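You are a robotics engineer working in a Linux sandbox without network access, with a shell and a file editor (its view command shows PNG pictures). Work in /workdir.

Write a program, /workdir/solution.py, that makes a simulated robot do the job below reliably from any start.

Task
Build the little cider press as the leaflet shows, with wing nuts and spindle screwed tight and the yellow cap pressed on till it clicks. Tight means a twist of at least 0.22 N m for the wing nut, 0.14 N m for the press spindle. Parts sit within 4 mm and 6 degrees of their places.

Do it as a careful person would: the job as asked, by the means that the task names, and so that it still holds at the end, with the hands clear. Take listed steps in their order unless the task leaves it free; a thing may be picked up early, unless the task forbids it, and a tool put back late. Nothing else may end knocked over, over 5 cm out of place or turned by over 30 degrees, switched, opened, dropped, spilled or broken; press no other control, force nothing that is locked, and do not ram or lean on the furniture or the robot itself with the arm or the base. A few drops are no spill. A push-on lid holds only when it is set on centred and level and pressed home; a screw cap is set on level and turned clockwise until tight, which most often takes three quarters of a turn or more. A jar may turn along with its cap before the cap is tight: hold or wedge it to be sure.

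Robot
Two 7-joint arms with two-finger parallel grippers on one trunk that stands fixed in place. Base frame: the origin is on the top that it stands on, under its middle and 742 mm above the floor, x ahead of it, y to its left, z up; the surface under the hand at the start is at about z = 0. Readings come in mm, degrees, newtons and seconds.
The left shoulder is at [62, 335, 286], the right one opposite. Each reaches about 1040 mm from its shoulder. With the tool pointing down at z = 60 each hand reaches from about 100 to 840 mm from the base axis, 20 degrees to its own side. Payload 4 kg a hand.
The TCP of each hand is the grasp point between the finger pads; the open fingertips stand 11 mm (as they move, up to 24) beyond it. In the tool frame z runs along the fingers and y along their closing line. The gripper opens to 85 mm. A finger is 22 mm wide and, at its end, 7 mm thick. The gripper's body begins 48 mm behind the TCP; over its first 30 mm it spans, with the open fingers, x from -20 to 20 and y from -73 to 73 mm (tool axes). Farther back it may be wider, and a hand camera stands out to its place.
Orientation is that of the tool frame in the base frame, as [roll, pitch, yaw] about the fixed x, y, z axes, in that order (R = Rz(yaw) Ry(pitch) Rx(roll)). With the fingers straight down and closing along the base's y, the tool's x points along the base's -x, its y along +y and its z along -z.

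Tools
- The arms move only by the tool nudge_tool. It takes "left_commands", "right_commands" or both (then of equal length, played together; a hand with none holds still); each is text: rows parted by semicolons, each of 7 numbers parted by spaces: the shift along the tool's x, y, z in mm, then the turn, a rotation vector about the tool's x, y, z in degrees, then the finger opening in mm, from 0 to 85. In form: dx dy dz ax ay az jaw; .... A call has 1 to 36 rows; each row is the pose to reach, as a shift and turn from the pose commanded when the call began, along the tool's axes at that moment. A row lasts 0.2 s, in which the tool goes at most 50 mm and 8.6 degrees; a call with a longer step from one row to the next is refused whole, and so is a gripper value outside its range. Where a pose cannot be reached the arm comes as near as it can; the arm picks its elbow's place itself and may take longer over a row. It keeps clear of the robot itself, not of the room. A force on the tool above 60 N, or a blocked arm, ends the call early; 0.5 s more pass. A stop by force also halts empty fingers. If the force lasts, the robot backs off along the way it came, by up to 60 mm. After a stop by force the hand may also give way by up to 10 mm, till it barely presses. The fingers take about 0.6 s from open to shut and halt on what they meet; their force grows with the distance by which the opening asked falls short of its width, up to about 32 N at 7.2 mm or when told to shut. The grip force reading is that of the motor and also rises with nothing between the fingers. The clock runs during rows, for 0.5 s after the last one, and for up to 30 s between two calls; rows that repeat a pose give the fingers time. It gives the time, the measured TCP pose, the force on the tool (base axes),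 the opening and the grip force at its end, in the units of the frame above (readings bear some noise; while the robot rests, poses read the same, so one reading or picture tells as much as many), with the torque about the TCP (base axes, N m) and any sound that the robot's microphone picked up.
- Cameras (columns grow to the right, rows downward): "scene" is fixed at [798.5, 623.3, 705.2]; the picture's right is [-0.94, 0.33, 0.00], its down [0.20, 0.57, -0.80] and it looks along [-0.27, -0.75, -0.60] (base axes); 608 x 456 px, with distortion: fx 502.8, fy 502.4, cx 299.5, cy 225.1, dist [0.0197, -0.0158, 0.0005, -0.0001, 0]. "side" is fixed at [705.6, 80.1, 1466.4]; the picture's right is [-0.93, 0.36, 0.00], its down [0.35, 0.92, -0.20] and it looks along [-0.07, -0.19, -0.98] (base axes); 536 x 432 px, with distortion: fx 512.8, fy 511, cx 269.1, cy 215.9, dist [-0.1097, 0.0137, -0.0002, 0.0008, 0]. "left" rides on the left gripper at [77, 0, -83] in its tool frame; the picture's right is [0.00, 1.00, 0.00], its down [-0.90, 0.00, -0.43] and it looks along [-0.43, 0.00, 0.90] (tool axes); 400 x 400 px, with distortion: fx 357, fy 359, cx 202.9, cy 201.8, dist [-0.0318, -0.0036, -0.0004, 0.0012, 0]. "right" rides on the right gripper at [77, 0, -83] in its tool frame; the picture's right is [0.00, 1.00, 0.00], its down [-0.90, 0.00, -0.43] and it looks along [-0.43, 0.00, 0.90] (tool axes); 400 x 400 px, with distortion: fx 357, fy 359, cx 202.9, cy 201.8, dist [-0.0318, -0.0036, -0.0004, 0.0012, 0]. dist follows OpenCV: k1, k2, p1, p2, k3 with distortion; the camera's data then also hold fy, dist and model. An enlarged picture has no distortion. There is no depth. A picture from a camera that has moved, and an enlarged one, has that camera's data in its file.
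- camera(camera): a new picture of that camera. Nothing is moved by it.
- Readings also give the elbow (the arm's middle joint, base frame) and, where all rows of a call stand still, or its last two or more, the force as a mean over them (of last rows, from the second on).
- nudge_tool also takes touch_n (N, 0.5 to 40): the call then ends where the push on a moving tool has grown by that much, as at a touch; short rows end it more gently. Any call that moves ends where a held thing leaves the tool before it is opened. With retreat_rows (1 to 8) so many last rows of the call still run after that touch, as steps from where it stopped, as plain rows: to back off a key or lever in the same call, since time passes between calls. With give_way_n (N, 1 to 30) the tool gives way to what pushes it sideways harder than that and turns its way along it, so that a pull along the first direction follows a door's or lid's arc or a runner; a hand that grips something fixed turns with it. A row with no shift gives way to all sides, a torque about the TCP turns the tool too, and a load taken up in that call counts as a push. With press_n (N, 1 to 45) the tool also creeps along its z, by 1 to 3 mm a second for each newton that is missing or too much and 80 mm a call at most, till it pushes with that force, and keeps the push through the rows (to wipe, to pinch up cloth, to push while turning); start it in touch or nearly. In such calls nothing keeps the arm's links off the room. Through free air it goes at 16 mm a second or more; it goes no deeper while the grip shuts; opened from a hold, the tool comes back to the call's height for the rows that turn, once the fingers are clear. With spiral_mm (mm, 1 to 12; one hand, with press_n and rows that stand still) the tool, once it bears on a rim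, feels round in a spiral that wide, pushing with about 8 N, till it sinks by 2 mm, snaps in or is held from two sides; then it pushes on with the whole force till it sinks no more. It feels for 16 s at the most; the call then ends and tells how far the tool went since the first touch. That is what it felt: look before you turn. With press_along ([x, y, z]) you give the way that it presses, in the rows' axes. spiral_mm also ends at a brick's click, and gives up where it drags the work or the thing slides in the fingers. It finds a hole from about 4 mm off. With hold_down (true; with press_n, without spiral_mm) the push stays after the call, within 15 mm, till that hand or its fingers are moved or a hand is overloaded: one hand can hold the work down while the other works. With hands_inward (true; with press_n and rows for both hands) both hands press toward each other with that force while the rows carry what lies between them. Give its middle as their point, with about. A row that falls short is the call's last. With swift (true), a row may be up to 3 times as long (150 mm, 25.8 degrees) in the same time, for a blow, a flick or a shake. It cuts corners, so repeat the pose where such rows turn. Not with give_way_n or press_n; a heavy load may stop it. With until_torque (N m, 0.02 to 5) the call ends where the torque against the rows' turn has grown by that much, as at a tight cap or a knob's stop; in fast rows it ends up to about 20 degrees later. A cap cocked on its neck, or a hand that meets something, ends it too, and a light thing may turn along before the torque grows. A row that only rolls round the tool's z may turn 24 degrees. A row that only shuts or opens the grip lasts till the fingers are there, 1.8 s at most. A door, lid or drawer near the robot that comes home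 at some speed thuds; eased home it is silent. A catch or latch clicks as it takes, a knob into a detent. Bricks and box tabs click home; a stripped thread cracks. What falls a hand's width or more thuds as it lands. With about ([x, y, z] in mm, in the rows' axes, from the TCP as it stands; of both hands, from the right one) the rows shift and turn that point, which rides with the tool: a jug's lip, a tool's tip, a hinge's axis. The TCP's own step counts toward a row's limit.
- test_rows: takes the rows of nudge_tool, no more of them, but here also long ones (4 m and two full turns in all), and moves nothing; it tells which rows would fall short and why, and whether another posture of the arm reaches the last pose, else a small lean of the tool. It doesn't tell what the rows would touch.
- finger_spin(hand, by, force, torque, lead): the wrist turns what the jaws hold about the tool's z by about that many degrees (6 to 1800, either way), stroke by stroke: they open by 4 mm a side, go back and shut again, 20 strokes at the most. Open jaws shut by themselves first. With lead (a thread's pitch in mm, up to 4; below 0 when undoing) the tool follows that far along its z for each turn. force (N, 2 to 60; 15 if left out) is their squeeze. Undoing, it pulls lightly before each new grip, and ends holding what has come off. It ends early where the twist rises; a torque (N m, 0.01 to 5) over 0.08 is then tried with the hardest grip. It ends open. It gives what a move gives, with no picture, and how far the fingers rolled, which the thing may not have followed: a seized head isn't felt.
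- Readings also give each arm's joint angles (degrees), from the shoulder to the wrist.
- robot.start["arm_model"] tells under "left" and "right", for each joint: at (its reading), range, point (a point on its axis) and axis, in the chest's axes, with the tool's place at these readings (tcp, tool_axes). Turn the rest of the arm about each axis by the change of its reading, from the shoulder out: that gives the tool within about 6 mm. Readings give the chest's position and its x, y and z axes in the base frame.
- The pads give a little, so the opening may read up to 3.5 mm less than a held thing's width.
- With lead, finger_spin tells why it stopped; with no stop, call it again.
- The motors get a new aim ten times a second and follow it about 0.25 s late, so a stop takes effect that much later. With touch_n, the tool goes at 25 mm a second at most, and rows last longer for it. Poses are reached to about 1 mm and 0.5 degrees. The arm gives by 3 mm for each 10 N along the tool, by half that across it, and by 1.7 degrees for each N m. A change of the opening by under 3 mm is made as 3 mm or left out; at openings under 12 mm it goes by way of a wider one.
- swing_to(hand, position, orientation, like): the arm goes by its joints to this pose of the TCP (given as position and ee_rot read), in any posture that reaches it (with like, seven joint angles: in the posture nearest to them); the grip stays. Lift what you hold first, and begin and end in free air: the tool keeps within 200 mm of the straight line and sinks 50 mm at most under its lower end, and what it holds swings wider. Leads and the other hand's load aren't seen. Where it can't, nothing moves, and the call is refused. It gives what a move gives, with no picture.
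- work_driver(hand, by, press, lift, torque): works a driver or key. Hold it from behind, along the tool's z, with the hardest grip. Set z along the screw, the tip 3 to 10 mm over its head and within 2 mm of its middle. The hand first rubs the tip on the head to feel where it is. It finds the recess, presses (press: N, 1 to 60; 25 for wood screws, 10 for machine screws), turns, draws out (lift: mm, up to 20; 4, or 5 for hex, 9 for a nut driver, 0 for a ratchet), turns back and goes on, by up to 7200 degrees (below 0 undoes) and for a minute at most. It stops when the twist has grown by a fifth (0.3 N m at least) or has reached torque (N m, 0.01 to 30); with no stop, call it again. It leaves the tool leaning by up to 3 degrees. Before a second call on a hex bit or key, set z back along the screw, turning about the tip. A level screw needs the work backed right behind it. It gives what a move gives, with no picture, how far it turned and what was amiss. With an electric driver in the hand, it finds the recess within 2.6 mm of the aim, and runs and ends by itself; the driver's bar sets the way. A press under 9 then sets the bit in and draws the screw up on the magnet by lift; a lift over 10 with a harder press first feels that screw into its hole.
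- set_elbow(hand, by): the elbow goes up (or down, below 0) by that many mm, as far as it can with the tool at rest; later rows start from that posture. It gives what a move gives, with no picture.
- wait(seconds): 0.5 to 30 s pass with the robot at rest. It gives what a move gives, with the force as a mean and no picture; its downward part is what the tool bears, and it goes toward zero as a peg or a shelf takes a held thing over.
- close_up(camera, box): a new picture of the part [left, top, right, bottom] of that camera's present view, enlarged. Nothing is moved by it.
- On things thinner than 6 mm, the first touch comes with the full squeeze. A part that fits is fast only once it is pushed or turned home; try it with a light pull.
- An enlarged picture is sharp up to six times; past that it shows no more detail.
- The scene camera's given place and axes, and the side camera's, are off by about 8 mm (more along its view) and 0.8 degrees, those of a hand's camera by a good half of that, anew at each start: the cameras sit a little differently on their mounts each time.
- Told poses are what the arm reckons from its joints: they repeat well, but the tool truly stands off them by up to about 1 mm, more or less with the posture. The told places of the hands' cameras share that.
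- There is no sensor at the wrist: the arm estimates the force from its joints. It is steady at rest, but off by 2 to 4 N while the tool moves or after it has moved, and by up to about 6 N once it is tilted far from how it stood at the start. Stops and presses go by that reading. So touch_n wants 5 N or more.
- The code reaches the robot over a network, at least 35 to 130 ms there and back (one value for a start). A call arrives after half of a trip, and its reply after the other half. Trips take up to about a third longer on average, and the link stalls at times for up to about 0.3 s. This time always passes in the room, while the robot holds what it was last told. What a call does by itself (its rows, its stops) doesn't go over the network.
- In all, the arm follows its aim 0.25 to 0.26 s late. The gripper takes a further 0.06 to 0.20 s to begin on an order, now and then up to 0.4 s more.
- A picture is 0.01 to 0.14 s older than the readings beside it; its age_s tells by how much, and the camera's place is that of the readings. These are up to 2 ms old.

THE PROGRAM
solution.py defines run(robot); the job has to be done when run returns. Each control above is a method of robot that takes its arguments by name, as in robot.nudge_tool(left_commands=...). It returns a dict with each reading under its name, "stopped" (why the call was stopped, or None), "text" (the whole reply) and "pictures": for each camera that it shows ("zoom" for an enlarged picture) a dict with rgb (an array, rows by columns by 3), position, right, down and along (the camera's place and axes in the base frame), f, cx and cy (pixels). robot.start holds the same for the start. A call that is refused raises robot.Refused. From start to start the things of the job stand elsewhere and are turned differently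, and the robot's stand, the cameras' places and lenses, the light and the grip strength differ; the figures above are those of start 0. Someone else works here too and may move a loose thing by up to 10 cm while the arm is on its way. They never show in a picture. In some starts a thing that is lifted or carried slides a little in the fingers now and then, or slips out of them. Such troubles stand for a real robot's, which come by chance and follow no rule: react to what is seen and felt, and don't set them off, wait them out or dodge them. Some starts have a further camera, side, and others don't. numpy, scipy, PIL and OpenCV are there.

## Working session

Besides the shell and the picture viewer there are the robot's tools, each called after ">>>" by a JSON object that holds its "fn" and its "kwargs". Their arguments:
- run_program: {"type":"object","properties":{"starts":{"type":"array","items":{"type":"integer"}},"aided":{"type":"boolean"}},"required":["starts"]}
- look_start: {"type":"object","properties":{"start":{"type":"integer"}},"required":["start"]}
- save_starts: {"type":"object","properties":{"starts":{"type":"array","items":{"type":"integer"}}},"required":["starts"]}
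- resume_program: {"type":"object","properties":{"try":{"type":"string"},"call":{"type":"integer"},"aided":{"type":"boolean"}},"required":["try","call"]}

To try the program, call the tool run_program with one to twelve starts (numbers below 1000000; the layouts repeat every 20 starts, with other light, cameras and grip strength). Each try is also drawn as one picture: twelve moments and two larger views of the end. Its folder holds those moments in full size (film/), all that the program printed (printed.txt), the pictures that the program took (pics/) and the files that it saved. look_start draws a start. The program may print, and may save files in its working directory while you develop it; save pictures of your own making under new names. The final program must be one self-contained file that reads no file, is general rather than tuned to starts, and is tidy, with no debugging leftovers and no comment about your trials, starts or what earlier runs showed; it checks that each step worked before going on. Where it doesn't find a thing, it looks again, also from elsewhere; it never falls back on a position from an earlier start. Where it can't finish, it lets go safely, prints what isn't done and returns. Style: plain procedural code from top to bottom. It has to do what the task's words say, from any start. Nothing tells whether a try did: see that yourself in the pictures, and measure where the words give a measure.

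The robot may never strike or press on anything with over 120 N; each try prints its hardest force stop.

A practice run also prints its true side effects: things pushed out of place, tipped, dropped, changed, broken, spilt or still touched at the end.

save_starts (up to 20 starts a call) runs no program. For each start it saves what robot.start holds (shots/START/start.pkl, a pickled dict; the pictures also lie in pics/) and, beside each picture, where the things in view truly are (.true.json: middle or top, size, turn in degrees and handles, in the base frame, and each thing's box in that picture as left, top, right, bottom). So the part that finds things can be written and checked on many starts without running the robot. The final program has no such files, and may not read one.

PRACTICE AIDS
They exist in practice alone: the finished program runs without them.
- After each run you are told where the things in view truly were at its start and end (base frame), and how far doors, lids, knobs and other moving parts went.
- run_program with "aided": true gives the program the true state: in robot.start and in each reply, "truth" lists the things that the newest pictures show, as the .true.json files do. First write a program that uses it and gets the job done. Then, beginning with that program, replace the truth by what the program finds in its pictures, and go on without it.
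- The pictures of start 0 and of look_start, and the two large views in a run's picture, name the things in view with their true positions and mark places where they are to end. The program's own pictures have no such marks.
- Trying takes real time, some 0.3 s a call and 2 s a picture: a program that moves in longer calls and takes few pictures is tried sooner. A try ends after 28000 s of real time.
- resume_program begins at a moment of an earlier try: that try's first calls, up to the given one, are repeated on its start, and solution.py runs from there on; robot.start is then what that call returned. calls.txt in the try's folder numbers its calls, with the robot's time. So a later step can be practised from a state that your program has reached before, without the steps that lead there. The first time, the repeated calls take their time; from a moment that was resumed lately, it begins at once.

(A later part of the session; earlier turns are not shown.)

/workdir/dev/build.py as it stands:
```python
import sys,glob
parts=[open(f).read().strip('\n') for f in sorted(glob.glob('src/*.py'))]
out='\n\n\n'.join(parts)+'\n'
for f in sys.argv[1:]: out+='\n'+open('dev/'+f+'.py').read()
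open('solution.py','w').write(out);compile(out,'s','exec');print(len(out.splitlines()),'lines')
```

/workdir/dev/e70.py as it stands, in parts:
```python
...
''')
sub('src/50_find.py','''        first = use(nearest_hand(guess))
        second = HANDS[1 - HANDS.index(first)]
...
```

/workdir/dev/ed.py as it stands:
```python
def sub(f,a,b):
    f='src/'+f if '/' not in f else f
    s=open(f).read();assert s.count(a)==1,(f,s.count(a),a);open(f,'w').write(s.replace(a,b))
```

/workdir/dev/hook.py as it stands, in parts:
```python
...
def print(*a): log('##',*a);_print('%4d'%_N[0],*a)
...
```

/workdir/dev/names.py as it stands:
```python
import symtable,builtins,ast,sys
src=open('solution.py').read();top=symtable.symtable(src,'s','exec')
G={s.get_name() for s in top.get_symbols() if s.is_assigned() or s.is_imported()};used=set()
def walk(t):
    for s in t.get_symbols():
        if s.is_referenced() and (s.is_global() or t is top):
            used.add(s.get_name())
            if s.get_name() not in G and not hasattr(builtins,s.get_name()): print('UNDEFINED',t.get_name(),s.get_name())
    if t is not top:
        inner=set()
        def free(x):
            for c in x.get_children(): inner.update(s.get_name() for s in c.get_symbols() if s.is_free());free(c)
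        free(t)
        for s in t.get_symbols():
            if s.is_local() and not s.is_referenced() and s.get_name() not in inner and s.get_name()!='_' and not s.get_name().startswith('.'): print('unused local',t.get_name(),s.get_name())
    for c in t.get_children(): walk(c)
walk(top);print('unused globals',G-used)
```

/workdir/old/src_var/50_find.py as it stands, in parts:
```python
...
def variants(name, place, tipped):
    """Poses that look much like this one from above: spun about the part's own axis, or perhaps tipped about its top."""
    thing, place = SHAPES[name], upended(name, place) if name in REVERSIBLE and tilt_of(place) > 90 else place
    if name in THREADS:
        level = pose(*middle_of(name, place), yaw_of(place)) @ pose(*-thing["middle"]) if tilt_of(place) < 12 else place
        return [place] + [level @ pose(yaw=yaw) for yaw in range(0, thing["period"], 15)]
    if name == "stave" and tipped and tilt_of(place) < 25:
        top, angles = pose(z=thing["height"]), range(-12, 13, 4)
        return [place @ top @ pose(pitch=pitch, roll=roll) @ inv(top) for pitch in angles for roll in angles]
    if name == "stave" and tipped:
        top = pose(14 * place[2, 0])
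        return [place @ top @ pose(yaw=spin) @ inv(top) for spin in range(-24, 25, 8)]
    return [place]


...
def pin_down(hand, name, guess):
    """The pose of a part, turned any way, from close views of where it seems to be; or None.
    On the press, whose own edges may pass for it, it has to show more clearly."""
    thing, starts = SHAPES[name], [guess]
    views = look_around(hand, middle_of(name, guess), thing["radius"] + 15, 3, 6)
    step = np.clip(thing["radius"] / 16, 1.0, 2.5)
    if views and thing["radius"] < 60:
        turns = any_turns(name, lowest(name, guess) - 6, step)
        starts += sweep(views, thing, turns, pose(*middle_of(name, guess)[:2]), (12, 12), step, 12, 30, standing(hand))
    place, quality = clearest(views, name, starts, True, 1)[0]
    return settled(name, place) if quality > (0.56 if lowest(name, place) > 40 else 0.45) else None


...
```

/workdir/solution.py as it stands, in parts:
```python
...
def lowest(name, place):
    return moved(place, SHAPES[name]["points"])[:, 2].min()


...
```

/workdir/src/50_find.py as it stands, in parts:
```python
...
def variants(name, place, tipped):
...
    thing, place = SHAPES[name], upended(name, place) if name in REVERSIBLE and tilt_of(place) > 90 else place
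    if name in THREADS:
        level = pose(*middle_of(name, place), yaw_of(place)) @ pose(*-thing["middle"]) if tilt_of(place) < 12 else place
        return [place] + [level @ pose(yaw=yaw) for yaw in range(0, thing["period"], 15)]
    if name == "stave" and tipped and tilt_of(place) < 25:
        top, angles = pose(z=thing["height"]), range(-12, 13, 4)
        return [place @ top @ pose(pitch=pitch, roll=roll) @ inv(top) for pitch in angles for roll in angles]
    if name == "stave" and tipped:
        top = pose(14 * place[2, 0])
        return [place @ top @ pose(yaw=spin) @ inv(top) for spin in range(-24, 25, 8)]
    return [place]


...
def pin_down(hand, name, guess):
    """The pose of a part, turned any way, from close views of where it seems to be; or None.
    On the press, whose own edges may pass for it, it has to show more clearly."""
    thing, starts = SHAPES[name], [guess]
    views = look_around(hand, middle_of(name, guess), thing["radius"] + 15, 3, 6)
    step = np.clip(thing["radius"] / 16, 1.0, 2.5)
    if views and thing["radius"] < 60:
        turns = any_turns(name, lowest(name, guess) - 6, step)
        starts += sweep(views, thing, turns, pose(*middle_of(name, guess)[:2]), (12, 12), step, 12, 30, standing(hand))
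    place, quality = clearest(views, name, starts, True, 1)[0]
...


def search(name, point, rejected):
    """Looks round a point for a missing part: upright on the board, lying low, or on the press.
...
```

```bash
cd /workdir && PYTHONPATH=dev python3 - <<'E'
from ed import sub
sub('src/50_find.py','0.56 if lowest(name, place) > 40 else 0.45','0.56 if lowest(name, place) > 22 else 0.45')
sub('src/50_find.py','''spun about the part's own axis, or perhaps tipped about its top."""''','''spun about the part's own axis, or perhaps tipped or rolled about its top."""''')
E
python3 dev/build.py && python3 dev/names.py | grep -v "unused local"; diff old/clean_036.py solution.py; grep -n "POST_TOP" solution.py
python3 - <<'E'
import glob,re
for f in sorted(glob.glob('runs/02[789]_*/log.txt')+glob.glob('runs/030_*/log.txt')):
    for l in open(f):
        m=re.search(r' pin_down (\w+) \((.*)\) v\[.*?\] best (\S+)',l)
        if m and float(m[3])<.6: print(f[5:16],m[1],m[3],re.sub(r'\s+',' ',m[2])[-62:])
E
(timeout 400 python3 dev/t69.py old/src_036 2>&1 | tail -3 > /tmp/a.txt &); timeout 500 python3 dev/t24.py 2>&1 | tail -3; cat /tmp/a.txt
```

```text
1687 lines
unused globals {'run', 'POST_TOP'}
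61,62c61,63
< # The tilts and spins at which the small parts come to rest. On its side, a nut leans on one of its wings.
< RESTS = {"nut": ((0, 0), (90, 0), (90, 35), (90, 69), (90, 111), (90, 145), (180, 0)), "cap": ((0, 0), (90, 0), (180, 0))}
---
> # The tilts and spins at which the smaller parts come to rest. On its side, a nut leans on one of its wings.
> RESTS = {"nut": ((0, 0), (90, 0), (90, 35), (90, 69), (90, 111), (90, 145), (180, 0)), "cap": ((0, 0), (90, 0), (180, 0)),
>          "stave": ((90, 0), (90, 90))}
561c562,563
<     """The ways in which a small part can rest on something flat at these heights."""
---
>     """The ways in which a part can rest on something flat at these heights."""
>     thing, step = SHAPES[name], 3 if name == "stave" else 6
563c565
<     return [(raised(base, z - lowest(name, base)), np.arange(0, 360 if abs(base[2, 2]) < 0.5 else SHAPES[name]["period"] or 1, 6))
---
>     return [(raised(base, z - lowest(name, base)), np.arange(0, 360 if abs(base[2, 2]) < 0.5 else thing["period"] or 1, step))
1023c1025
<     """Poses that look much like this one from above: spun about the part's own axis, or perhaps tipped about its top."""
---
>     """Poses that look much like this one from above: spun about the part's own axis, or perhaps tipped or rolled about its top."""
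1030a1033,1035
>     if name == "stave" and tipped:
>         top = pose(14 * place[2, 0])
>         return [place @ top @ pose(yaw=spin) @ inv(top) for spin in range(-24, 25, 8)]
1047c1052
<     thing, rise = SHAPES[name], 0
---
>     thing, others, starts = SHAPES[name], standing("left") + loose_parts(), list(guesses)
1049,1057c1054,1060
<     if not heights:
<         turns = upright_turns(thing, BOARD, step)
<     elif name in RESTS:
<         turns = resting_turns(name, heights)
<     else:
<         turns, rise = any_turns(name, min(heights), step), np.ptp(heights) + 10
<     starts = sweep(views, thing, turns, area, spans, step, rise, 150 if rise or count > 2 else 80,
<                    standing("left") + loose_parts(), None if rise else 6.5)
<     found = clearest(views, name, [*guesses, *starts], bool(heights), count)
---
>     if not heights or name in RESTS:
>         turns = resting_turns(name, heights) if heights else upright_turns(thing, BOARD, step)
>         starts += sweep(views, thing, turns, area, spans, step, 0, 150 if count > 2 else 80, others, 6.5)
>     if heights and name not in ("nut", "cap"):
>         turns = any_turns(name, min(heights), step)
>         starts += sweep(views, thing, turns, area, spans, step, np.ptp(heights) + 10, 150, others)
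>     found = clearest(views, name, starts, bool(heights), count)
1106c1109
<     return settled(name, place) if quality > (0.56 if lowest(name, place) > 40 else 0.45) else None
---
>     return settled(name, place) if quality > (0.56 if lowest(name, place) > 22 else 0.45) else None
29:BOARD, FLOOR, SHOULDERS, BEAM_TOP, POST_TOP, LEAFLET_TOP = 12.0, 58.0, 170.0, 190.0, 204.0, 285.0
218:                     for profile in (((8, 27), (8, SHOULDERS)), ((5, SHOULDERS), (5, POST_TOP)))]),
028_start36 stave 0.55 5, 173, 64, 0], array([ 281. , -323.2, 12. , 135. , 0. , 0. ])
029_start50 plate 0.59 25, 26, 138], array([ 319.8, 49.1, 48. , 120.9, 41.6, -179.1])
029_start50 plate 0.59 25, 26, 138], array([ 320.5, 52.6, 48.1, 122.9, 41.5, -177.1])
029_start50 plate 0.59 25, 26, 138], array([ 319.7, 57. , 47.5, 121.4, 41.8, -178.8])
029_start51 plate 0.53 1, 127, 171], array([ 425.1, 70.7, 155.6, 179.1, 8.8, -179.2])
029_start51 plate 0.49  -1, 126, 173], array([425.6, 70.6, 154.5, 126. , 3.9, 173.7])
029_start51 plate 0.47 , 125, 172], array([ 427.1, 71.8, 153.7, -179.1, 8.2, -179.4])
029_start51 plate 0.52 1, 127, 170], array([ 427.3, 74.3, 155.9, 178.2, 9.8, -179.5])
029_start51 plate 0.47  -1, 125, 172], array([427.1, 72.3, 153.6, 128.7, 4.7, 174. ])
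029_start51 plate 0.50 2, 0, 128, 171], array([429.2, 76. , 156.4, 77.3, 5.8, 172.7])
23_13 spindle left hand 15 load 15 rows 20 y 0..150 zmax 291 strain 3 1.0s
23_13 handle left hand 2 load 15 rows 24 y 0..110 zmax 274 strain 0 0.7s
23_13 cap left hand 2 load 15 rows 27 y -0..92 zmax 274 strain 3 1.0s
[  1.52   0.76  84.62  29.     0.5  179.64]
[  1.52   0.76  84.62  29.     0.5  179.64]
69 11 True True
```

```bash
cd /workdir && cp solution.py old/clean_038.py && cp -r src old/src_038 2>/dev/null; wc -l solution.py && python3 dev/build.py && cmp solution.py old/clean_038.py && grep -n -i "hook\|debug\|pickle\|open(" solution.py | head
```

```text
1687 solution.py
1687 lines
```

```bash
cd /workdir && timeout 300 python3 dev/names.py | tail -5
```

```text
unused local homes yaw
unused local homes cost
unused local build stave
unused local run built
unused globals {'run', 'POST_TOP'}
```

>>> {"fn": "run_program", "kwargs": {"starts": [100,101,102,103,104,105,106,107,108,109,110,111]}}

```text
start 100: the program ran to its end; ended at 1461 s after 836 calls; force stops 0; side effects: none; picture: runs/038_start100/film.png
truly, at the start (base frame, mm): oak stave middle [627.0, -530.0, 65.0], turned 90.0 degrees; oak stave middle [627.0, -484.0, 65.0], turned 90.0 degrees; oak stave middle [627.0, -438.0, 65.0], turned 90.0 degrees; oak stave middle [627.0, -392.0, 65.0], turned 90.0 degrees; oak stave middle [627.0, -346.0, 65.0], turned 90.0 degrees; oak stave middle [559.0, -530.0, 65.0], turned 90.0 degrees; oak stave middle [559.0, -484.0, 65.0], turned 90.0 degrees; oak stave middle [559.0, -438.0, 65.0], turned 90.0 degrees; oak stave middle [559.0, -392.0, 65.0], turned 90.0 degrees; oak stave middle [559.0, -346.0, 65.0], turned 90.0 degrees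; steel hoop middle [430.0, -435.0, 24.0], turned 90.0 degrees; pressing plate middle [410.0, 85.0, 41.0], turned 90.0 degrees; pressing block middle [395.0, 220.0, 40.0], turned 90.0 degrees; cross beam middle [615.0, -145.0, 22.0], turned 90.0 degrees; press handle middle [515.0, 115.0, 19.0], turned 90.0 degrees; wing nut middle [605.0, 130.0, 24.0], turned 90.0 degrees
truly, at the end (base frame, mm): oak stave middle [490.0, -193.0, 91.0], turned 126.0 degrees; oak stave middle [454.0, -205.0, 91.0], turned -90.0 degrees; oak stave middle [512.0, -126.0, 91.0], turned -162.0 degrees; oak stave middle [490.0, -97.0, 91.0], turned -126.0 degrees; oak stave middle [419.0, -96.0, 91.0], turned 126.0 degrees; oak stave middle [512.0, -163.0, 91.0], turned 162.0 degrees; oak stave middle [419.0, -193.0, 91.0], turned -126.0 degrees; oak stave middle [398.0, -163.0, 91.0], turned -162.0 degrees; oak stave middle [398.0, -126.0, 91.0], turned 162.0 degrees; oak stave middle [455.0, -85.0, 91.0], turned -90.0 degrees; steel hoop middle [455.0, -144.0, 135.0], turned 116.0 degrees; pressing plate middle [455.0, -146.0, 87.0], turned 87.0 degrees; pressing block middle [455.0, -146.0, 100.0], turned 90.0 degrees; cross beam middle [455.0, -145.0, 180.0], turned 90.0 degrees; press handle middle [456.0, -145.0, 213.0], turned 89.0 degrees; wing nut middle [455.0, -37.0, 201.0], turned 68.0 degrees
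Trying again: the stave slipped out of the fingers.
The press is built.

start 101: the program ran to its end; ended at 2143 s after 910 calls; force stops 0; side effects: cp stave4 on the floor; picture: runs/038_start101/film.png
truly, at the start (base frame, mm): oak stave middle [627.0, -530.0, 65.0], turned 90.0 degrees; oak stave middle [627.0, -484.0, 65.0], turned 90.0 degrees; oak stave middle [627.0, -438.0, 65.0], turned 90.0 degrees; oak stave middle [627.0, -392.0, 65.0], turned 90.0 degrees; oak stave middle [627.0, -346.0, 65.0], turned 90.0 degrees; oak stave middle [559.0, -530.0, 65.0], turned 90.0 degrees; oak stave middle [559.0, -484.0, 65.0], turned 90.0 degrees; oak stave middle [559.0, -438.0, 65.0], turned 90.0 degrees; oak stave middle [559.0, -392.0, 65.0], turned 90.0 degrees; oak stave middle [559.0, -346.0, 65.0], turned 90.0 degrees; steel hoop middle [430.0, -435.0, 24.0], turned 90.0 degrees; pressing plate middle [410.0, 85.0, 41.0], turned 90.0 degrees; pressing block middle [395.0, 220.0, 40.0], turned 90.0 degrees; cross beam middle [615.0, -145.0, 22.0], turned 90.0 degrees; press handle middle [515.0, 115.0, 19.0], turned 90.0 degrees; wing nut middle [605.0, 130.0, 24.0], turned 90.0 degrees
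truly, at the end (base frame, mm): oak stave middle [512.0, -164.0, 91.0], turned 162.0 degrees; oak stave middle [420.0, -194.0, 91.0], turned -126.0 degrees; oak stave middle [398.0, -164.0, 91.0], turned -162.0 degrees; oak stave middle [852.0, -356.0, -736.0], turned 122.0 degrees; oak stave middle [420.0, -96.0, 91.0], turned 126.0 degrees; oak stave middle [455.0, -205.0, 91.0], turned -90.0 degrees; oak stave middle [512.0, -127.0, 91.0], turned -162.0 degrees; oak stave middle [491.0, -97.0, 91.0], turned -126.0 degrees; oak stave middle [398.0, -127.0, 91.0], turned 163.0 degrees; oak stave middle [455.0, -85.0, 91.0], turned -90.0 degrees; steel hoop middle [430.0, -435.0, 24.0], turned 90.0 degrees; pressing plate middle [410.0, 85.0, 41.0], turned 90.0 degrees; pressing block middle [395.0, 220.0, 40.0], turned 90.0 degrees; cross beam middle [615.0, -145.0, 22.0], turned 90.0 degrees; press handle middle [515.0, 115.0, 19.0], turned 90.0 degrees; wing nut middle [605.0, 130.0, 24.0], turned 90.0 degrees
Trying again: the stave slipped out of the fingers.
Trying again: the stave lies where the fingers cannot get at it.
Trying again: the stave lies where the fingers cannot get at it.
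Trying again: the stave lies where the fingers cannot get at it.
Stopped: the stave could not be mounted.
Not done: stave (9 of 10 mounted), hoop (0 of 1 mounted), plate (0 of 1 mounted), block (0 of 1 mounted), beam (0 of 1 mounted), nut (0 of 2 mounted), spindle (0 of 1 mounted), handle (0 of 1 mounted), cap (0 of 1 mounted).

start 102: the program ran to its end; ended at 1539 s after 904 calls; force stops 0; side effects: none; picture: runs/038_start102/film.png
truly, at the start (base frame, mm): oak stave middle [577.0, -480.0, 65.0], turned 90.0 degrees; oak stave middle [577.0, -434.0, 65.0], turned 90.0 degrees; oak stave middle [577.0, -388.0, 65.0], turned 90.0 degrees; oak stave middle [577.0, -342.0, 65.0], turned 90.0 degrees; oak stave middle [577.0, -296.0, 65.0], turned 90.0 degrees; oak stave middle [509.0, -480.0, 65.0], turned 90.0 degrees; oak stave middle [509.0, -434.0, 65.0], turned 90.0 degrees; oak stave middle [509.0, -388.0, 65.0], turned 90.0 degrees; oak stave middle [509.0, -342.0, 65.0], turned 90.0 degrees; oak stave middle [509.0, -296.0, 65.0], turned 90.0 degrees; steel hoop middle [380.0, -385.0, 24.0], turned 90.0 degrees; pressing plate middle [360.0, 135.0, 41.0], turned 90.0 degrees; pressing block middle [345.0, 270.0, 40.0], turned 90.0 degrees; cross beam middle [565.0, -95.0, 22.0], turned 90.0 degrees; press handle middle [465.0, 165.0, 19.0], turned 90.0 degrees; wing nut middle [555.0, 180.0, 24.0], turned 90.0 degrees
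truly, at the end (base frame, mm): oak stave middle [440.0, -143.0, 91.0], turned -54.0 degrees; oak stave middle [405.0, -155.0, 91.0], turned -90.0 degrees; oak stave middle [462.0, -76.0, 91.0], turned -162.0 degrees; oak stave middle [440.0, -46.0, 91.0], turned -126.0 degrees; oak stave middle [348.0, -76.0, 91.0], turned -18.0 degrees; oak stave middle [462.0, -113.0, 91.0], turned 162.0 degrees; oak stave middle [370.0, -143.0, 91.0], turned -126.0 degrees; oak stave middle [348.0, -113.0, 91.0], turned -162.0 degrees; oak stave middle [370.0, -46.0, 91.0], turned 126.0 degrees; oak stave middle [405.0, -34.0, 91.0], turned 90.0 degrees; steel hoop middle [406.0, -95.0, 135.0], turned 27.0 degrees; pressing plate middle [405.0, -95.0, 87.0], turned 85.0 degrees; pressing block middle [406.0, -95.0, 100.0], turned 90.0 degrees; cross beam middle [406.0, -94.0, 180.0], turned 90.0 degrees; press handle middle [406.0, -94.0, 213.0], turned 96.0 degrees; wing nut middle [405.0, 13.0, 201.0], turned 154.0 degrees
Trying again: the hoop is not where it was seen.
The press is built.

start 103: the program ran to its end; ended at 1487 s after 835 calls; force stops 0; side effects: none; picture: runs/038_start103/film.png
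truly, at the start (base frame, mm): oak stave middle [281.0, -323.0, 65.0], turned 45.0 degrees; oak stave middle [313.0, -291.0, 65.0], turned 45.0 degrees; oak stave middle [346.0, -258.0, 65.0], turned 45.0 degrees; oak stave middle [378.0, -225.0, 65.0], turned 45.0 degrees; oak stave middle [411.0, -193.0, 65.0], turned 45.0 degrees; oak stave middle [233.0, -275.0, 65.0], turned 45.0 degrees; oak stave middle [265.0, -242.0, 65.0], turned 45.0 degrees; oak stave middle [298.0, -210.0, 65.0], turned 45.0 degrees; oak stave middle [330.0, -177.0, 65.0], turned 45.0 degrees; oak stave middle [363.0, -145.0, 65.0], turned 45.0 degrees; steel hoop middle [209.0, -117.0, 24.0], turned 45.0 degrees; pressing plate middle [562.0, 265.0, 41.0], turned 45.0 degrees; pressing block middle [647.0, 371.0, 40.0], turned 45.0 degrees; cross beam middle [544.0, -42.0, 22.0], turned 45.0 degrees; press handle middle [658.0, 212.0, 19.0], turned 45.0 degrees; wing nut middle [732.0, 159.0, 24.0], turned 45.0 degrees
truly, at the end (base frame, mm): oak stave middle [421.0, 12.0, 91.0], turned 81.0 degrees; oak stave middle [388.0, 29.0, 91.0], turned 45.0 degrees; oak stave middle [484.0, 44.0, 91.0], turned -27.0 degrees; oak stave middle [490.0, 80.0, 91.0], turned 9.0 degrees; oak stave middle [441.0, 130.0, 91.0], turned 81.0 degrees; oak stave middle [458.0, 18.0, 91.0], turned 117.0 degrees; oak stave middle [372.0, 62.0, 91.0], turned 9.0 degrees; oak stave middle [378.0, 99.0, 91.0], turned -27.0 degrees; oak stave middle [404.0, 125.0, 91.0], turned 117.0 degrees; oak stave middle [473.0, 114.0, 91.0], turned -135.0 degrees; steel hoop middle [431.0, 72.0, 135.0], turned 45.0 degrees; pressing plate middle [431.0, 71.0, 87.0], turned 46.0 degrees; pressing block middle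 [431.0, 72.0, 100.0], turned 45.0 degrees; cross beam middle [430.0, 71.0, 180.0], turned 45.0 degrees; press handle middle [431.0, 71.0, 213.0], turned 49.0 degrees; wing nut middle [508.0, 147.0, 201.0], turned -98.0 degrees
The press is built.

start 104: the program ran to its end; ended at 1412 s after 833 calls; force stops 0; side effects: none; picture: runs/038_start104/film.png
truly, at the start (base frame, mm): oak stave middle [281.0, -323.0, 65.0], turned 45.0 degrees; oak stave middle [313.0, -291.0, 65.0], turned 45.0 degrees; oak stave middle [346.0, -258.0, 65.0], turned 45.0 degrees; oak stave middle [378.0, -226.0, 65.0], turned 45.0 degrees; oak stave middle [411.0, -193.0, 65.0], turned 45.0 degrees; oak stave middle [233.0, -275.0, 65.0], turned 45.0 degrees; oak stave middle [265.0, -243.0, 65.0], turned 45.0 degrees; oak stave middle [298.0, -210.0, 65.0], turned 45.0 degrees; oak stave middle [330.0, -177.0, 65.0], turned 45.0 degrees; oak stave middle [363.0, -145.0, 65.0], turned 45.0 degrees; steel hoop middle [209.0, -117.0, 24.0], turned 45.0 degrees; pressing plate middle [562.0, 265.0, 41.0], turned 45.0 degrees; pressing block middle [647.0, 371.0, 40.0], turned 45.0 degrees; cross beam middle [544.0, -42.0, 22.0], turned 45.0 degrees; press handle middle [658.0, 212.0, 19.0], turned 45.0 degrees; wing nut middle [732.0, 159.0, 24.0], turned 45.0 degrees
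truly, at the end (base frame, mm): oak stave middle [422.0, 12.0, 91.0], turned 81.0 degrees; oak stave middle [389.0, 29.0, 91.0], turned 45.0 degrees; oak stave middle [484.0, 44.0, 91.0], turned -27.0 degrees; oak stave middle [491.0, 80.0, 91.0], turned 9.0 degrees; oak stave middle [440.0, 130.0, 91.0], turned 81.0 degrees; oak stave middle [458.0, 18.0, 91.0], turned 117.0 degrees; oak stave middle [372.0, 62.0, 91.0], turned 9.0 degrees; oak stave middle [378.0, 99.0, 91.0], turned -27.0 degrees; oak stave middle [404.0, 125.0, 91.0], turned 117.0 degrees; oak stave middle [474.0, 114.0, 91.0], turned -135.0 degrees; steel hoop middle [430.0, 73.0, 135.0], turned 100.0 degrees; pressing plate middle [431.0, 72.0, 87.0], turned 45.0 degrees; pressing block middle [432.0, 72.0, 100.0], turned -135.0 degrees; cross beam middle [431.0, 71.0, 180.0], turned 45.0 degrees; press handle middle [431.0, 71.0, 213.0], turned 50.0 degrees; wing nut middle [508.0, 147.0, 201.0], turned -69.0 degrees
Trying again: the hoop slipped out of the fingers.
The press is built.

start 105: the program ran to its end; ended at 1397 s after 821 calls; force stops 0; side effects: none; picture: runs/038_start105/film.png
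truly, at the start (base frame, mm): oak stave middle [281.0, -323.0, 65.0], turned 45.0 degrees; oak stave middle [313.0, -291.0, 65.0], turned 45.0 degrees; oak stave middle [346.0, -258.0, 65.0], turned 45.0 degrees; oak stave middle [378.0, -225.0, 65.0], turned 45.0 degrees; oak stave middle [411.0, -193.0, 65.0], turned 45.0 degrees; oak stave middle [233.0, -275.0, 65.0], turned 45.0 degrees; oak stave middle [265.0, -242.0, 65.0], turned 45.0 degrees; oak stave middle [298.0, -210.0, 65.0], turned 45.0 degrees; oak stave middle [330.0, -177.0, 65.0], turned 45.0 degrees; oak stave middle [363.0, -145.0, 65.0], turned 45.0 degrees; steel hoop middle [209.0, -117.0, 24.0], turned 45.0 degrees; pressing plate middle [562.0, 265.0, 41.0], turned 45.0 degrees; pressing block middle [647.0, 371.0, 40.0], turned 45.0 degrees; cross beam middle [544.0, -42.0, 22.0], turned 45.0 degrees; press handle middle [658.0, 212.0, 19.0], turned 45.0 degrees; wing nut middle [732.0, 159.0, 24.0], turned 45.0 degrees
truly, at the end (base frame, mm): oak stave middle [422.0, 12.0, 91.0], turned 81.0 degrees; oak stave middle [389.0, 28.0, 91.0], turned 45.0 degrees; oak stave middle [485.0, 44.0, 91.0], turned -27.0 degrees; oak stave middle [491.0, 80.0, 91.0], turned 9.0 degrees; oak stave middle [441.0, 130.0, 91.0], turned 80.0 degrees; oak stave middle [459.0, 18.0, 91.0], turned 117.0 degrees; oak stave middle [372.0, 62.0, 91.0], turned 9.0 degrees; oak stave middle [378.0, 98.0, 91.0], turned -27.0 degrees; oak stave middle [405.0, 124.0, 91.0], turned 117.0 degrees; oak stave middle [474.0, 113.0, 91.0], turned -135.0 degrees; steel hoop middle [432.0, 71.0, 135.0], turned 43.0 degrees; pressing plate middle [432.0, 70.0, 87.0], turned 49.0 degrees; pressing block middle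 [432.0, 70.0, 100.0], turned 45.0 degrees; cross beam middle [431.0, 71.0, 180.0], turned 45.0 degrees; press handle middle [431.0, 70.0, 213.0], turned 44.0 degrees; wing nut middle [508.0, 147.0, 201.0], turned -92.0 degrees
Trying again: the spindle has shifted.
The press is built.

start 106: the program ran to its end; ended at 1510 s after 888 calls; force stops 0; side effects: none; picture: runs/038_start106/film.png
truly, at the start (base frame, mm): oak stave middle [281.0, -323.0, 65.0], turned 45.0 degrees; oak stave middle [313.0, -291.0, 65.0], turned 45.0 degrees; oak stave middle [346.0, -258.0, 65.0], turned 45.0 degrees; oak stave middle [378.0, -225.0, 65.0], turned 45.0 degrees; oak stave middle [411.0, -193.0, 65.0], turned 45.0 degrees; oak stave middle [233.0, -275.0, 65.0], turned 45.0 degrees; oak stave middle [265.0, -242.0, 65.0], turned 45.0 degrees; oak stave middle [298.0, -210.0, 65.0], turned 45.0 degrees; oak stave middle [330.0, -177.0, 65.0], turned 45.0 degrees; oak stave middle [363.0, -145.0, 65.0], turned 45.0 degrees; steel hoop middle [209.0, -117.0, 24.0], turned 45.0 degrees; pressing plate middle [562.0, 265.0, 41.0], turned 45.0 degrees; pressing block middle [647.0, 371.0, 40.0], turned 45.0 degrees; cross beam middle [544.0, -42.0, 22.0], turned 45.0 degrees; press handle middle [658.0, 212.0, 19.0], turned 45.0 degrees; wing nut middle [732.0, 159.0, 24.0], turned 45.0 degrees
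truly, at the end (base frame, mm): oak stave middle [423.0, 12.0, 91.0], turned 81.0 degrees; oak stave middle [389.0, 29.0, 91.0], turned 45.0 degrees; oak stave middle [485.0, 44.0, 91.0], turned -27.0 degrees; oak stave middle [491.0, 81.0, 91.0], turned 9.0 degrees; oak stave middle [441.0, 130.0, 91.0], turned 81.0 degrees; oak stave middle [459.0, 18.0, 91.0], turned 117.0 degrees; oak stave middle [373.0, 62.0, 91.0], turned 9.0 degrees; oak stave middle [378.0, 98.0, 91.0], turned -27.0 degrees; oak stave middle [404.0, 124.0, 91.0], turned 117.0 degrees; oak stave middle [474.0, 114.0, 91.0], turned -135.0 degrees; steel hoop middle [432.0, 72.0, 135.0], turned 44.0 degrees; pressing plate middle [433.0, 72.0, 87.0], turned 47.0 degrees; pressing block middle [433.0, 72.0, 100.0], turned -135.0 degrees; cross beam middle [432.0, 71.0, 180.0], turned 45.0 degrees; press handle middle [432.0, 71.0, 213.0], turned 42.0 degrees; wing nut middle [508.0, 147.0, 201.0], turned -94.0 degrees
Trying again: the spindle has shifted.
The press is built.

start 107: the program ran to its end; ended at 1361 s after 806 calls; force stops 0; side effects: none; picture: runs/038_start107/film.png
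truly, at the start (base frame, mm): oak stave middle [627.0, -530.0, 65.0], turned 90.0 degrees; oak stave middle [627.0, -484.0, 65.0], turned 90.0 degrees; oak stave middle [627.0, -438.0, 65.0], turned 90.0 degrees; oak stave middle [627.0, -392.0, 65.0], turned 90.0 degrees; oak stave middle [627.0, -346.0, 65.0], turned 90.0 degrees; oak stave middle [559.0, -530.0, 65.0], turned 90.0 degrees; oak stave middle [559.0, -484.0, 65.0], turned 90.0 degrees; oak stave middle [559.0, -438.0, 65.0], turned 90.0 degrees; oak stave middle [559.0, -392.0, 65.0], turned 90.0 degrees; oak stave middle [559.0, -346.0, 65.0], turned 90.0 degrees; steel hoop middle [430.0, -435.0, 24.0], turned 90.0 degrees; pressing plate middle [410.0, 85.0, 41.0], turned 90.0 degrees; pressing block middle [395.0, 220.0, 40.0], turned 90.0 degrees; cross beam middle [615.0, -145.0, 22.0], turned 90.0 degrees; press handle middle [515.0, 115.0, 19.0], turned 90.0 degrees; wing nut middle [605.0, 130.0, 24.0], turned 90.0 degrees
truly, at the end (base frame, mm): oak stave middle [490.0, -193.0, 91.0], turned 126.0 degrees; oak stave middle [455.0, -204.0, 91.0], turned -90.0 degrees; oak stave middle [512.0, -126.0, 91.0], turned -163.0 degrees; oak stave middle [490.0, -96.0, 91.0], turned -126.0 degrees; oak stave middle [419.0, -96.0, 91.0], turned 126.0 degrees; oak stave middle [512.0, -163.0, 91.0], turned 162.0 degrees; oak stave middle [420.0, -193.0, 91.0], turned -126.0 degrees; oak stave middle [398.0, -163.0, 91.0], turned -162.0 degrees; oak stave middle [398.0, -126.0, 91.0], turned 162.0 degrees; oak stave middle [455.0, -85.0, 91.0], turned -90.0 degrees; steel hoop middle [456.0, -144.0, 135.0], turned 121.0 degrees; pressing plate middle [455.0, -144.0, 87.0], turned -26.0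 degrees; pressing block middle [455.0, -144.0, 100.0], turned 90.0 degrees; cross beam middle [455.0, -145.0, 180.0], turned 90.0 degrees; press handle middle [455.0, -145.0, 213.0], turned 90.0 degrees; wing nut middle [455.0, -37.0, 201.0], turned 128.0 degrees
The press is built.

start 108: the program ran to its end; ended at 1465 s after 869 calls; force stops 0; side effects: none; picture: runs/038_start108/film.png
truly, at the start (base frame, mm): oak stave middle [281.0, -323.0, 65.0], turned 45.0 degrees; oak stave middle [313.0, -291.0, 65.0], turned 45.0 degrees; oak stave middle [346.0, -258.0, 65.0], turned 45.0 degrees; oak stave middle [378.0, -225.0, 65.0], turned 45.0 degrees; oak stave middle [411.0, -193.0, 65.0], turned 45.0 degrees; oak stave middle [233.0, -275.0, 65.0], turned 45.0 degrees; oak stave middle [265.0, -242.0, 65.0], turned 45.0 degrees; oak stave middle [298.0, -210.0, 65.0], turned 45.0 degrees; oak stave middle [330.0, -177.0, 65.0], turned 45.0 degrees; oak stave middle [363.0, -145.0, 65.0], turned 45.0 degrees; steel hoop middle [209.0, -117.0, 24.0], turned 45.0 degrees; pressing plate middle [562.0, 265.0, 41.0], turned 45.0 degrees; pressing block middle [647.0, 371.0, 40.0], turned 45.0 degrees; cross beam middle [544.0, -42.0, 22.0], turned 45.0 degrees; press handle middle [658.0, 212.0, 19.0], turned 45.0 degrees; wing nut middle [732.0, 159.0, 24.0], turned 45.0 degrees
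truly, at the end (base frame, mm): oak stave middle [421.0, 12.0, 91.0], turned 81.0 degrees; oak stave middle [388.0, 29.0, 91.0], turned 45.0 degrees; oak stave middle [484.0, 44.0, 91.0], turned -27.0 degrees; oak stave middle [490.0, 81.0, 91.0], turned 8.0 degrees; oak stave middle [441.0, 130.0, 91.0], turned 81.0 degrees; oak stave middle [458.0, 18.0, 91.0], turned 117.0 degrees; oak stave middle [371.0, 63.0, 91.0], turned 9.0 degrees; oak stave middle [378.0, 98.0, 91.0], turned -27.0 degrees; oak stave middle [404.0, 124.0, 91.0], turned 117.0 degrees; oak stave middle [474.0, 113.0, 91.0], turned -135.0 degrees; steel hoop middle [431.0, 71.0, 135.0], turned -106.0 degrees; pressing plate middle [432.0, 72.0, 87.0], turned 48.0 degrees; pressing block middle [432.0, 72.0, 100.0], turned -135.0 degrees; cross beam middle [431.0, 70.0, 180.0], turned 45.0 degrees; press handle middle [431.0, 70.0, 213.0], turned 44.0 degrees; wing nut middle [508.0, 147.0, 201.0], turned -94.0 degrees
Trying again: the spindle slipped out of the fingers.
Trying again: the spindle slipped out of the fingers.
The press is built.

start 109: the program ran to its end; ended at 1755 s after 1027 calls; force stops 0; side effects: none; picture: runs/038_start109/film.png
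truly, at the start (base frame, mm): oak stave middle [627.0, -530.0, 65.0], turned 90.0 degrees; oak stave middle [627.0, -484.0, 65.0], turned 90.0 degrees; oak stave middle [627.0, -438.0, 65.0], turned 90.0 degrees; oak stave middle [627.0, -392.0, 65.0], turned 90.0 degrees; oak stave middle [627.0, -346.0, 65.0], turned 90.0 degrees; oak stave middle [559.0, -530.0, 65.0], turned 90.0 degrees; oak stave middle [559.0, -484.0, 65.0], turned 90.0 degrees; oak stave middle [559.0, -438.0, 65.0], turned 90.0 degrees; oak stave middle [559.0, -392.0, 65.0], turned 90.0 degrees; oak stave middle [559.0, -346.0, 65.0], turned 90.0 degrees; steel hoop middle [430.0, -435.0, 24.0], turned 90.0 degrees; pressing plate middle [410.0, 85.0, 41.0], turned 90.0 degrees; pressing block middle [395.0, 220.0, 40.0], turned 90.0 degrees; cross beam middle [615.0, -145.0, 22.0], turned 90.0 degrees; press handle middle [515.0, 115.0, 19.0], turned 90.0 degrees; wing nut middle [605.0, 130.0, 24.0], turned 90.0 degrees
truly, at the end (base frame, mm): oak stave middle [490.0, -193.0, 91.0], turned 126.0 degrees; oak stave middle [455.0, -205.0, 91.0], turned -90.0 degrees; oak stave middle [512.0, -126.0, 91.0], turned -161.0 degrees; oak stave middle [490.0, -96.0, 91.0], turned -126.0 degrees; oak stave middle [420.0, -96.0, 91.0], turned 126.0 degrees; oak stave middle [512.0, -163.0, 91.0], turned 162.0 degrees; oak stave middle [420.0, -193.0, 91.0], turned -126.0 degrees; oak stave middle [398.0, -164.0, 91.0], turned -162.0 degrees; oak stave middle [398.0, -126.0, 91.0], turned 162.0 degrees; oak stave middle [455.0, -85.0, 91.0], turned -90.0 degrees; steel hoop middle [456.0, -146.0, 135.0], turned 59.0 degrees; pressing plate middle [455.0, -145.0, 87.0], turned 94.0 degrees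; pressing block middle [455.0, -145.0, 100.0], turned 90.0 degrees; cross beam middle [455.0, -145.0, 180.0], turned 90.0 degrees; press handle middle [456.0, -145.0, 213.0], turned 95.0 degrees; wing nut middle [455.0, -37.0, 201.0], turned 58.0 degrees
Trying again: the stave slipped out of the fingers.
Trying again: the stave slipped out of the fingers.
Trying again: the hoop is not where it was seen.
The press is built.

start 110: the program ran to its end; ended at 1473 s after 857 calls; force stops 0; side effects: none; picture: runs/038_start110/film.png
truly, at the start (base frame, mm): oak stave middle [627.0, -530.0, 65.0], turned 90.0 degrees; oak stave middle [627.0, -484.0, 65.0], turned 90.0 degrees; oak stave middle [627.0, -438.0, 65.0], turned 90.0 degrees; oak stave middle [627.0, -392.0, 65.0], turned 90.0 degrees; oak stave middle [627.0, -346.0, 65.0], turned 90.0 degrees; oak stave middle [559.0, -530.0, 65.0], turned 90.0 degrees; oak stave middle [559.0, -484.0, 65.0], turned 90.0 degrees; oak stave middle [559.0, -438.0, 65.0], turned 90.0 degrees; oak stave middle [559.0, -392.0, 65.0], turned 90.0 degrees; oak stave middle [559.0, -346.0, 65.0], turned 90.0 degrees; steel hoop middle [430.0, -435.0, 24.0], turned 90.0 degrees; pressing plate middle [410.0, 85.0, 41.0], turned 90.0 degrees; pressing block middle [395.0, 220.0, 40.0], turned 90.0 degrees; cross beam middle [615.0, -145.0, 22.0], turned 90.0 degrees; press handle middle [515.0, 115.0, 19.0], turned 90.0 degrees; wing nut middle [605.0, 130.0, 24.0], turned 90.0 degrees
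truly, at the end (base frame, mm): oak stave middle [490.0, -193.0, 91.0], turned 126.0 degrees; oak stave middle [455.0, -204.0, 91.0], turned -90.0 degrees; oak stave middle [512.0, -126.0, 91.0], turned -162.0 degrees; oak stave middle [490.0, -96.0, 91.0], turned -126.0 degrees; oak stave middle [420.0, -96.0, 91.0], turned 126.0 degrees; oak stave middle [512.0, -163.0, 91.0], turned 162.0 degrees; oak stave middle [420.0, -193.0, 91.0], turned -126.0 degrees; oak stave middle [398.0, -163.0, 91.0], turned -162.0 degrees; oak stave middle [398.0, -126.0, 91.0], turned 162.0 degrees; oak stave middle [455.0, -85.0, 91.0], turned -90.0 degrees; steel hoop middle [456.0, -143.0, 135.0], turned 118.0 degrees; pressing plate middle [455.0, -144.0, 87.0], turned 90.0 degrees; pressing block middle [455.0, -145.0, 100.0], turned 90.0 degrees; cross beam middle [455.0, -144.0, 180.0], turned 90.0 degrees; press handle middle [455.0, -144.0, 213.0], turned 90.0 degrees; wing nut middle [455.0, -36.0, 201.0], turned 67.0 degrees
The press is built.

start 111: the program ran to its end; ended at 1400 s after 841 calls; force stops 0; side effects: none; picture: runs/038_start111/film.png
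truly, at the start (base frame, mm): oak stave middle [281.0, -323.0, 65.0], turned 45.0 degrees; oak stave middle [313.0, -291.0, 65.0], turned 45.0 degrees; oak stave middle [346.0, -258.0, 65.0], turned 45.0 degrees; oak stave middle [378.0, -225.0, 65.0], turned 45.0 degrees; oak stave middle [411.0, -193.0, 65.0], turned 45.0 degrees; oak stave middle [233.0, -275.0, 65.0], turned 45.0 degrees; oak stave middle [265.0, -242.0, 65.0], turned 45.0 degrees; oak stave middle [298.0, -210.0, 65.0], turned 45.0 degrees; oak stave middle [330.0, -177.0, 65.0], turned 45.0 degrees; oak stave middle [363.0, -145.0, 65.0], turned 45.0 degrees; steel hoop middle [209.0, -117.0, 24.0], turned 45.0 degrees; pressing plate middle [562.0, 265.0, 41.0], turned 45.0 degrees; pressing block middle [647.0, 371.0, 40.0], turned 45.0 degrees; cross beam middle [544.0, -42.0, 22.0], turned 45.0 degrees; press handle middle [658.0, 212.0, 19.0], turned 45.0 degrees; wing nut middle [732.0, 159.0, 24.0], turned 45.0 degrees
truly, at the end (base frame, mm): oak stave middle [422.0, 11.0, 91.0], turned 81.0 degrees; oak stave middle [389.0, 29.0, 91.0], turned 45.0 degrees; oak stave middle [485.0, 44.0, 91.0], turned -26.0 degrees; oak stave middle [491.0, 80.0, 91.0], turned 9.0 degrees; oak stave middle [441.0, 130.0, 91.0], turned 81.0 degrees; oak stave middle [459.0, 17.0, 91.0], turned 117.0 degrees; oak stave middle [373.0, 62.0, 91.0], turned 9.0 degrees; oak stave middle [378.0, 98.0, 91.0], turned -26.0 degrees; oak stave middle [405.0, 124.0, 91.0], turned 117.0 degrees; oak stave middle [474.0, 113.0, 91.0], turned -135.0 degrees; steel hoop middle [432.0, 71.0, 135.0], turned 47.0 degrees; pressing plate middle [432.0, 70.0, 87.0], turned 52.0 degrees; pressing block middle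 [433.0, 70.0, 100.0], turned -135.0 degrees; cross beam middle [432.0, 71.0, 180.0], turned 45.0 degrees; press handle middle [433.0, 71.0, 213.0], turned 45.0 degrees; wing nut middle [508.0, 147.0, 201.0], turned -103.0 degrees
The press is built.
```

```bash
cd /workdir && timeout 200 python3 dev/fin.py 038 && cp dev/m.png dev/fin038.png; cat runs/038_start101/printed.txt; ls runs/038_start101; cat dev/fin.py
```

```text
Trying again: the stave slipped out of the fingers.
Trying again: the stave lies where the fingers cannot get at it.
Trying again: the stave lies where the fingers cannot get at it.
Trying again: the stave lies where the fingers cannot get at it.
Stopped: the stave could not be mounted.
Not done: stave (9 of 10 mounted), hoop (0 of 1 mounted), plate (0 of 1 mounted), block (0 of 1 mounted), beam (0 of 1 mounted), nut (0 of 2 mounted), spindle (0 of 1 mounted), handle (0 of 1 mounted), cap (0 of 1 mounted).
calls.txt
film
film.png
pics
printed.txt
solution.py
import sys,glob,re,cv2,numpy as np
rows=[[],[]]
for d in sorted(glob.glob(f'runs/{sys.argv[1]}_start*')):
    z=sorted(glob.glob(d+'/pics/*_zoom.png'),key=lambda p:int(re.search(r'/(\d+)_zoom',p)[1]))[-1]
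    a=cv2.resize(cv2.imread(z),(240,240));cv2.putText(a,d.split('start')[1],(5,22),0,.7,(255,255,255),2)
    f=cv2.imread(sorted(glob.glob(d+'/film/*.png'))[-1]);b,g,r=[f[...,k].astype(float)+12 for k in range(3)]
    m=cv2.blur(((r>2.2*g)&(g<1.35*b)).astype(np.float32),(61,61));m[:f.shape[0]//4]=0;y,x=np.unravel_index(m.argmax(),m.shape);s=f.shape[0]//5
    c=cv2.resize(cv2.getRectSubPix(f,(2*s,2*s),(float(x),float(y))),(240,240),interpolation=cv2.INTER_CUBIC)
    rows[0].append(np.vstack([a,c]))
R=rows[0]+[np.zeros_like(rows[0][0])]*(-len(rows[0])%6)
cv2.imwrite('dev/m.png',np.vstack([np.hstack(R[k:k+6]) for k in range(0,len(R),6)]))
```

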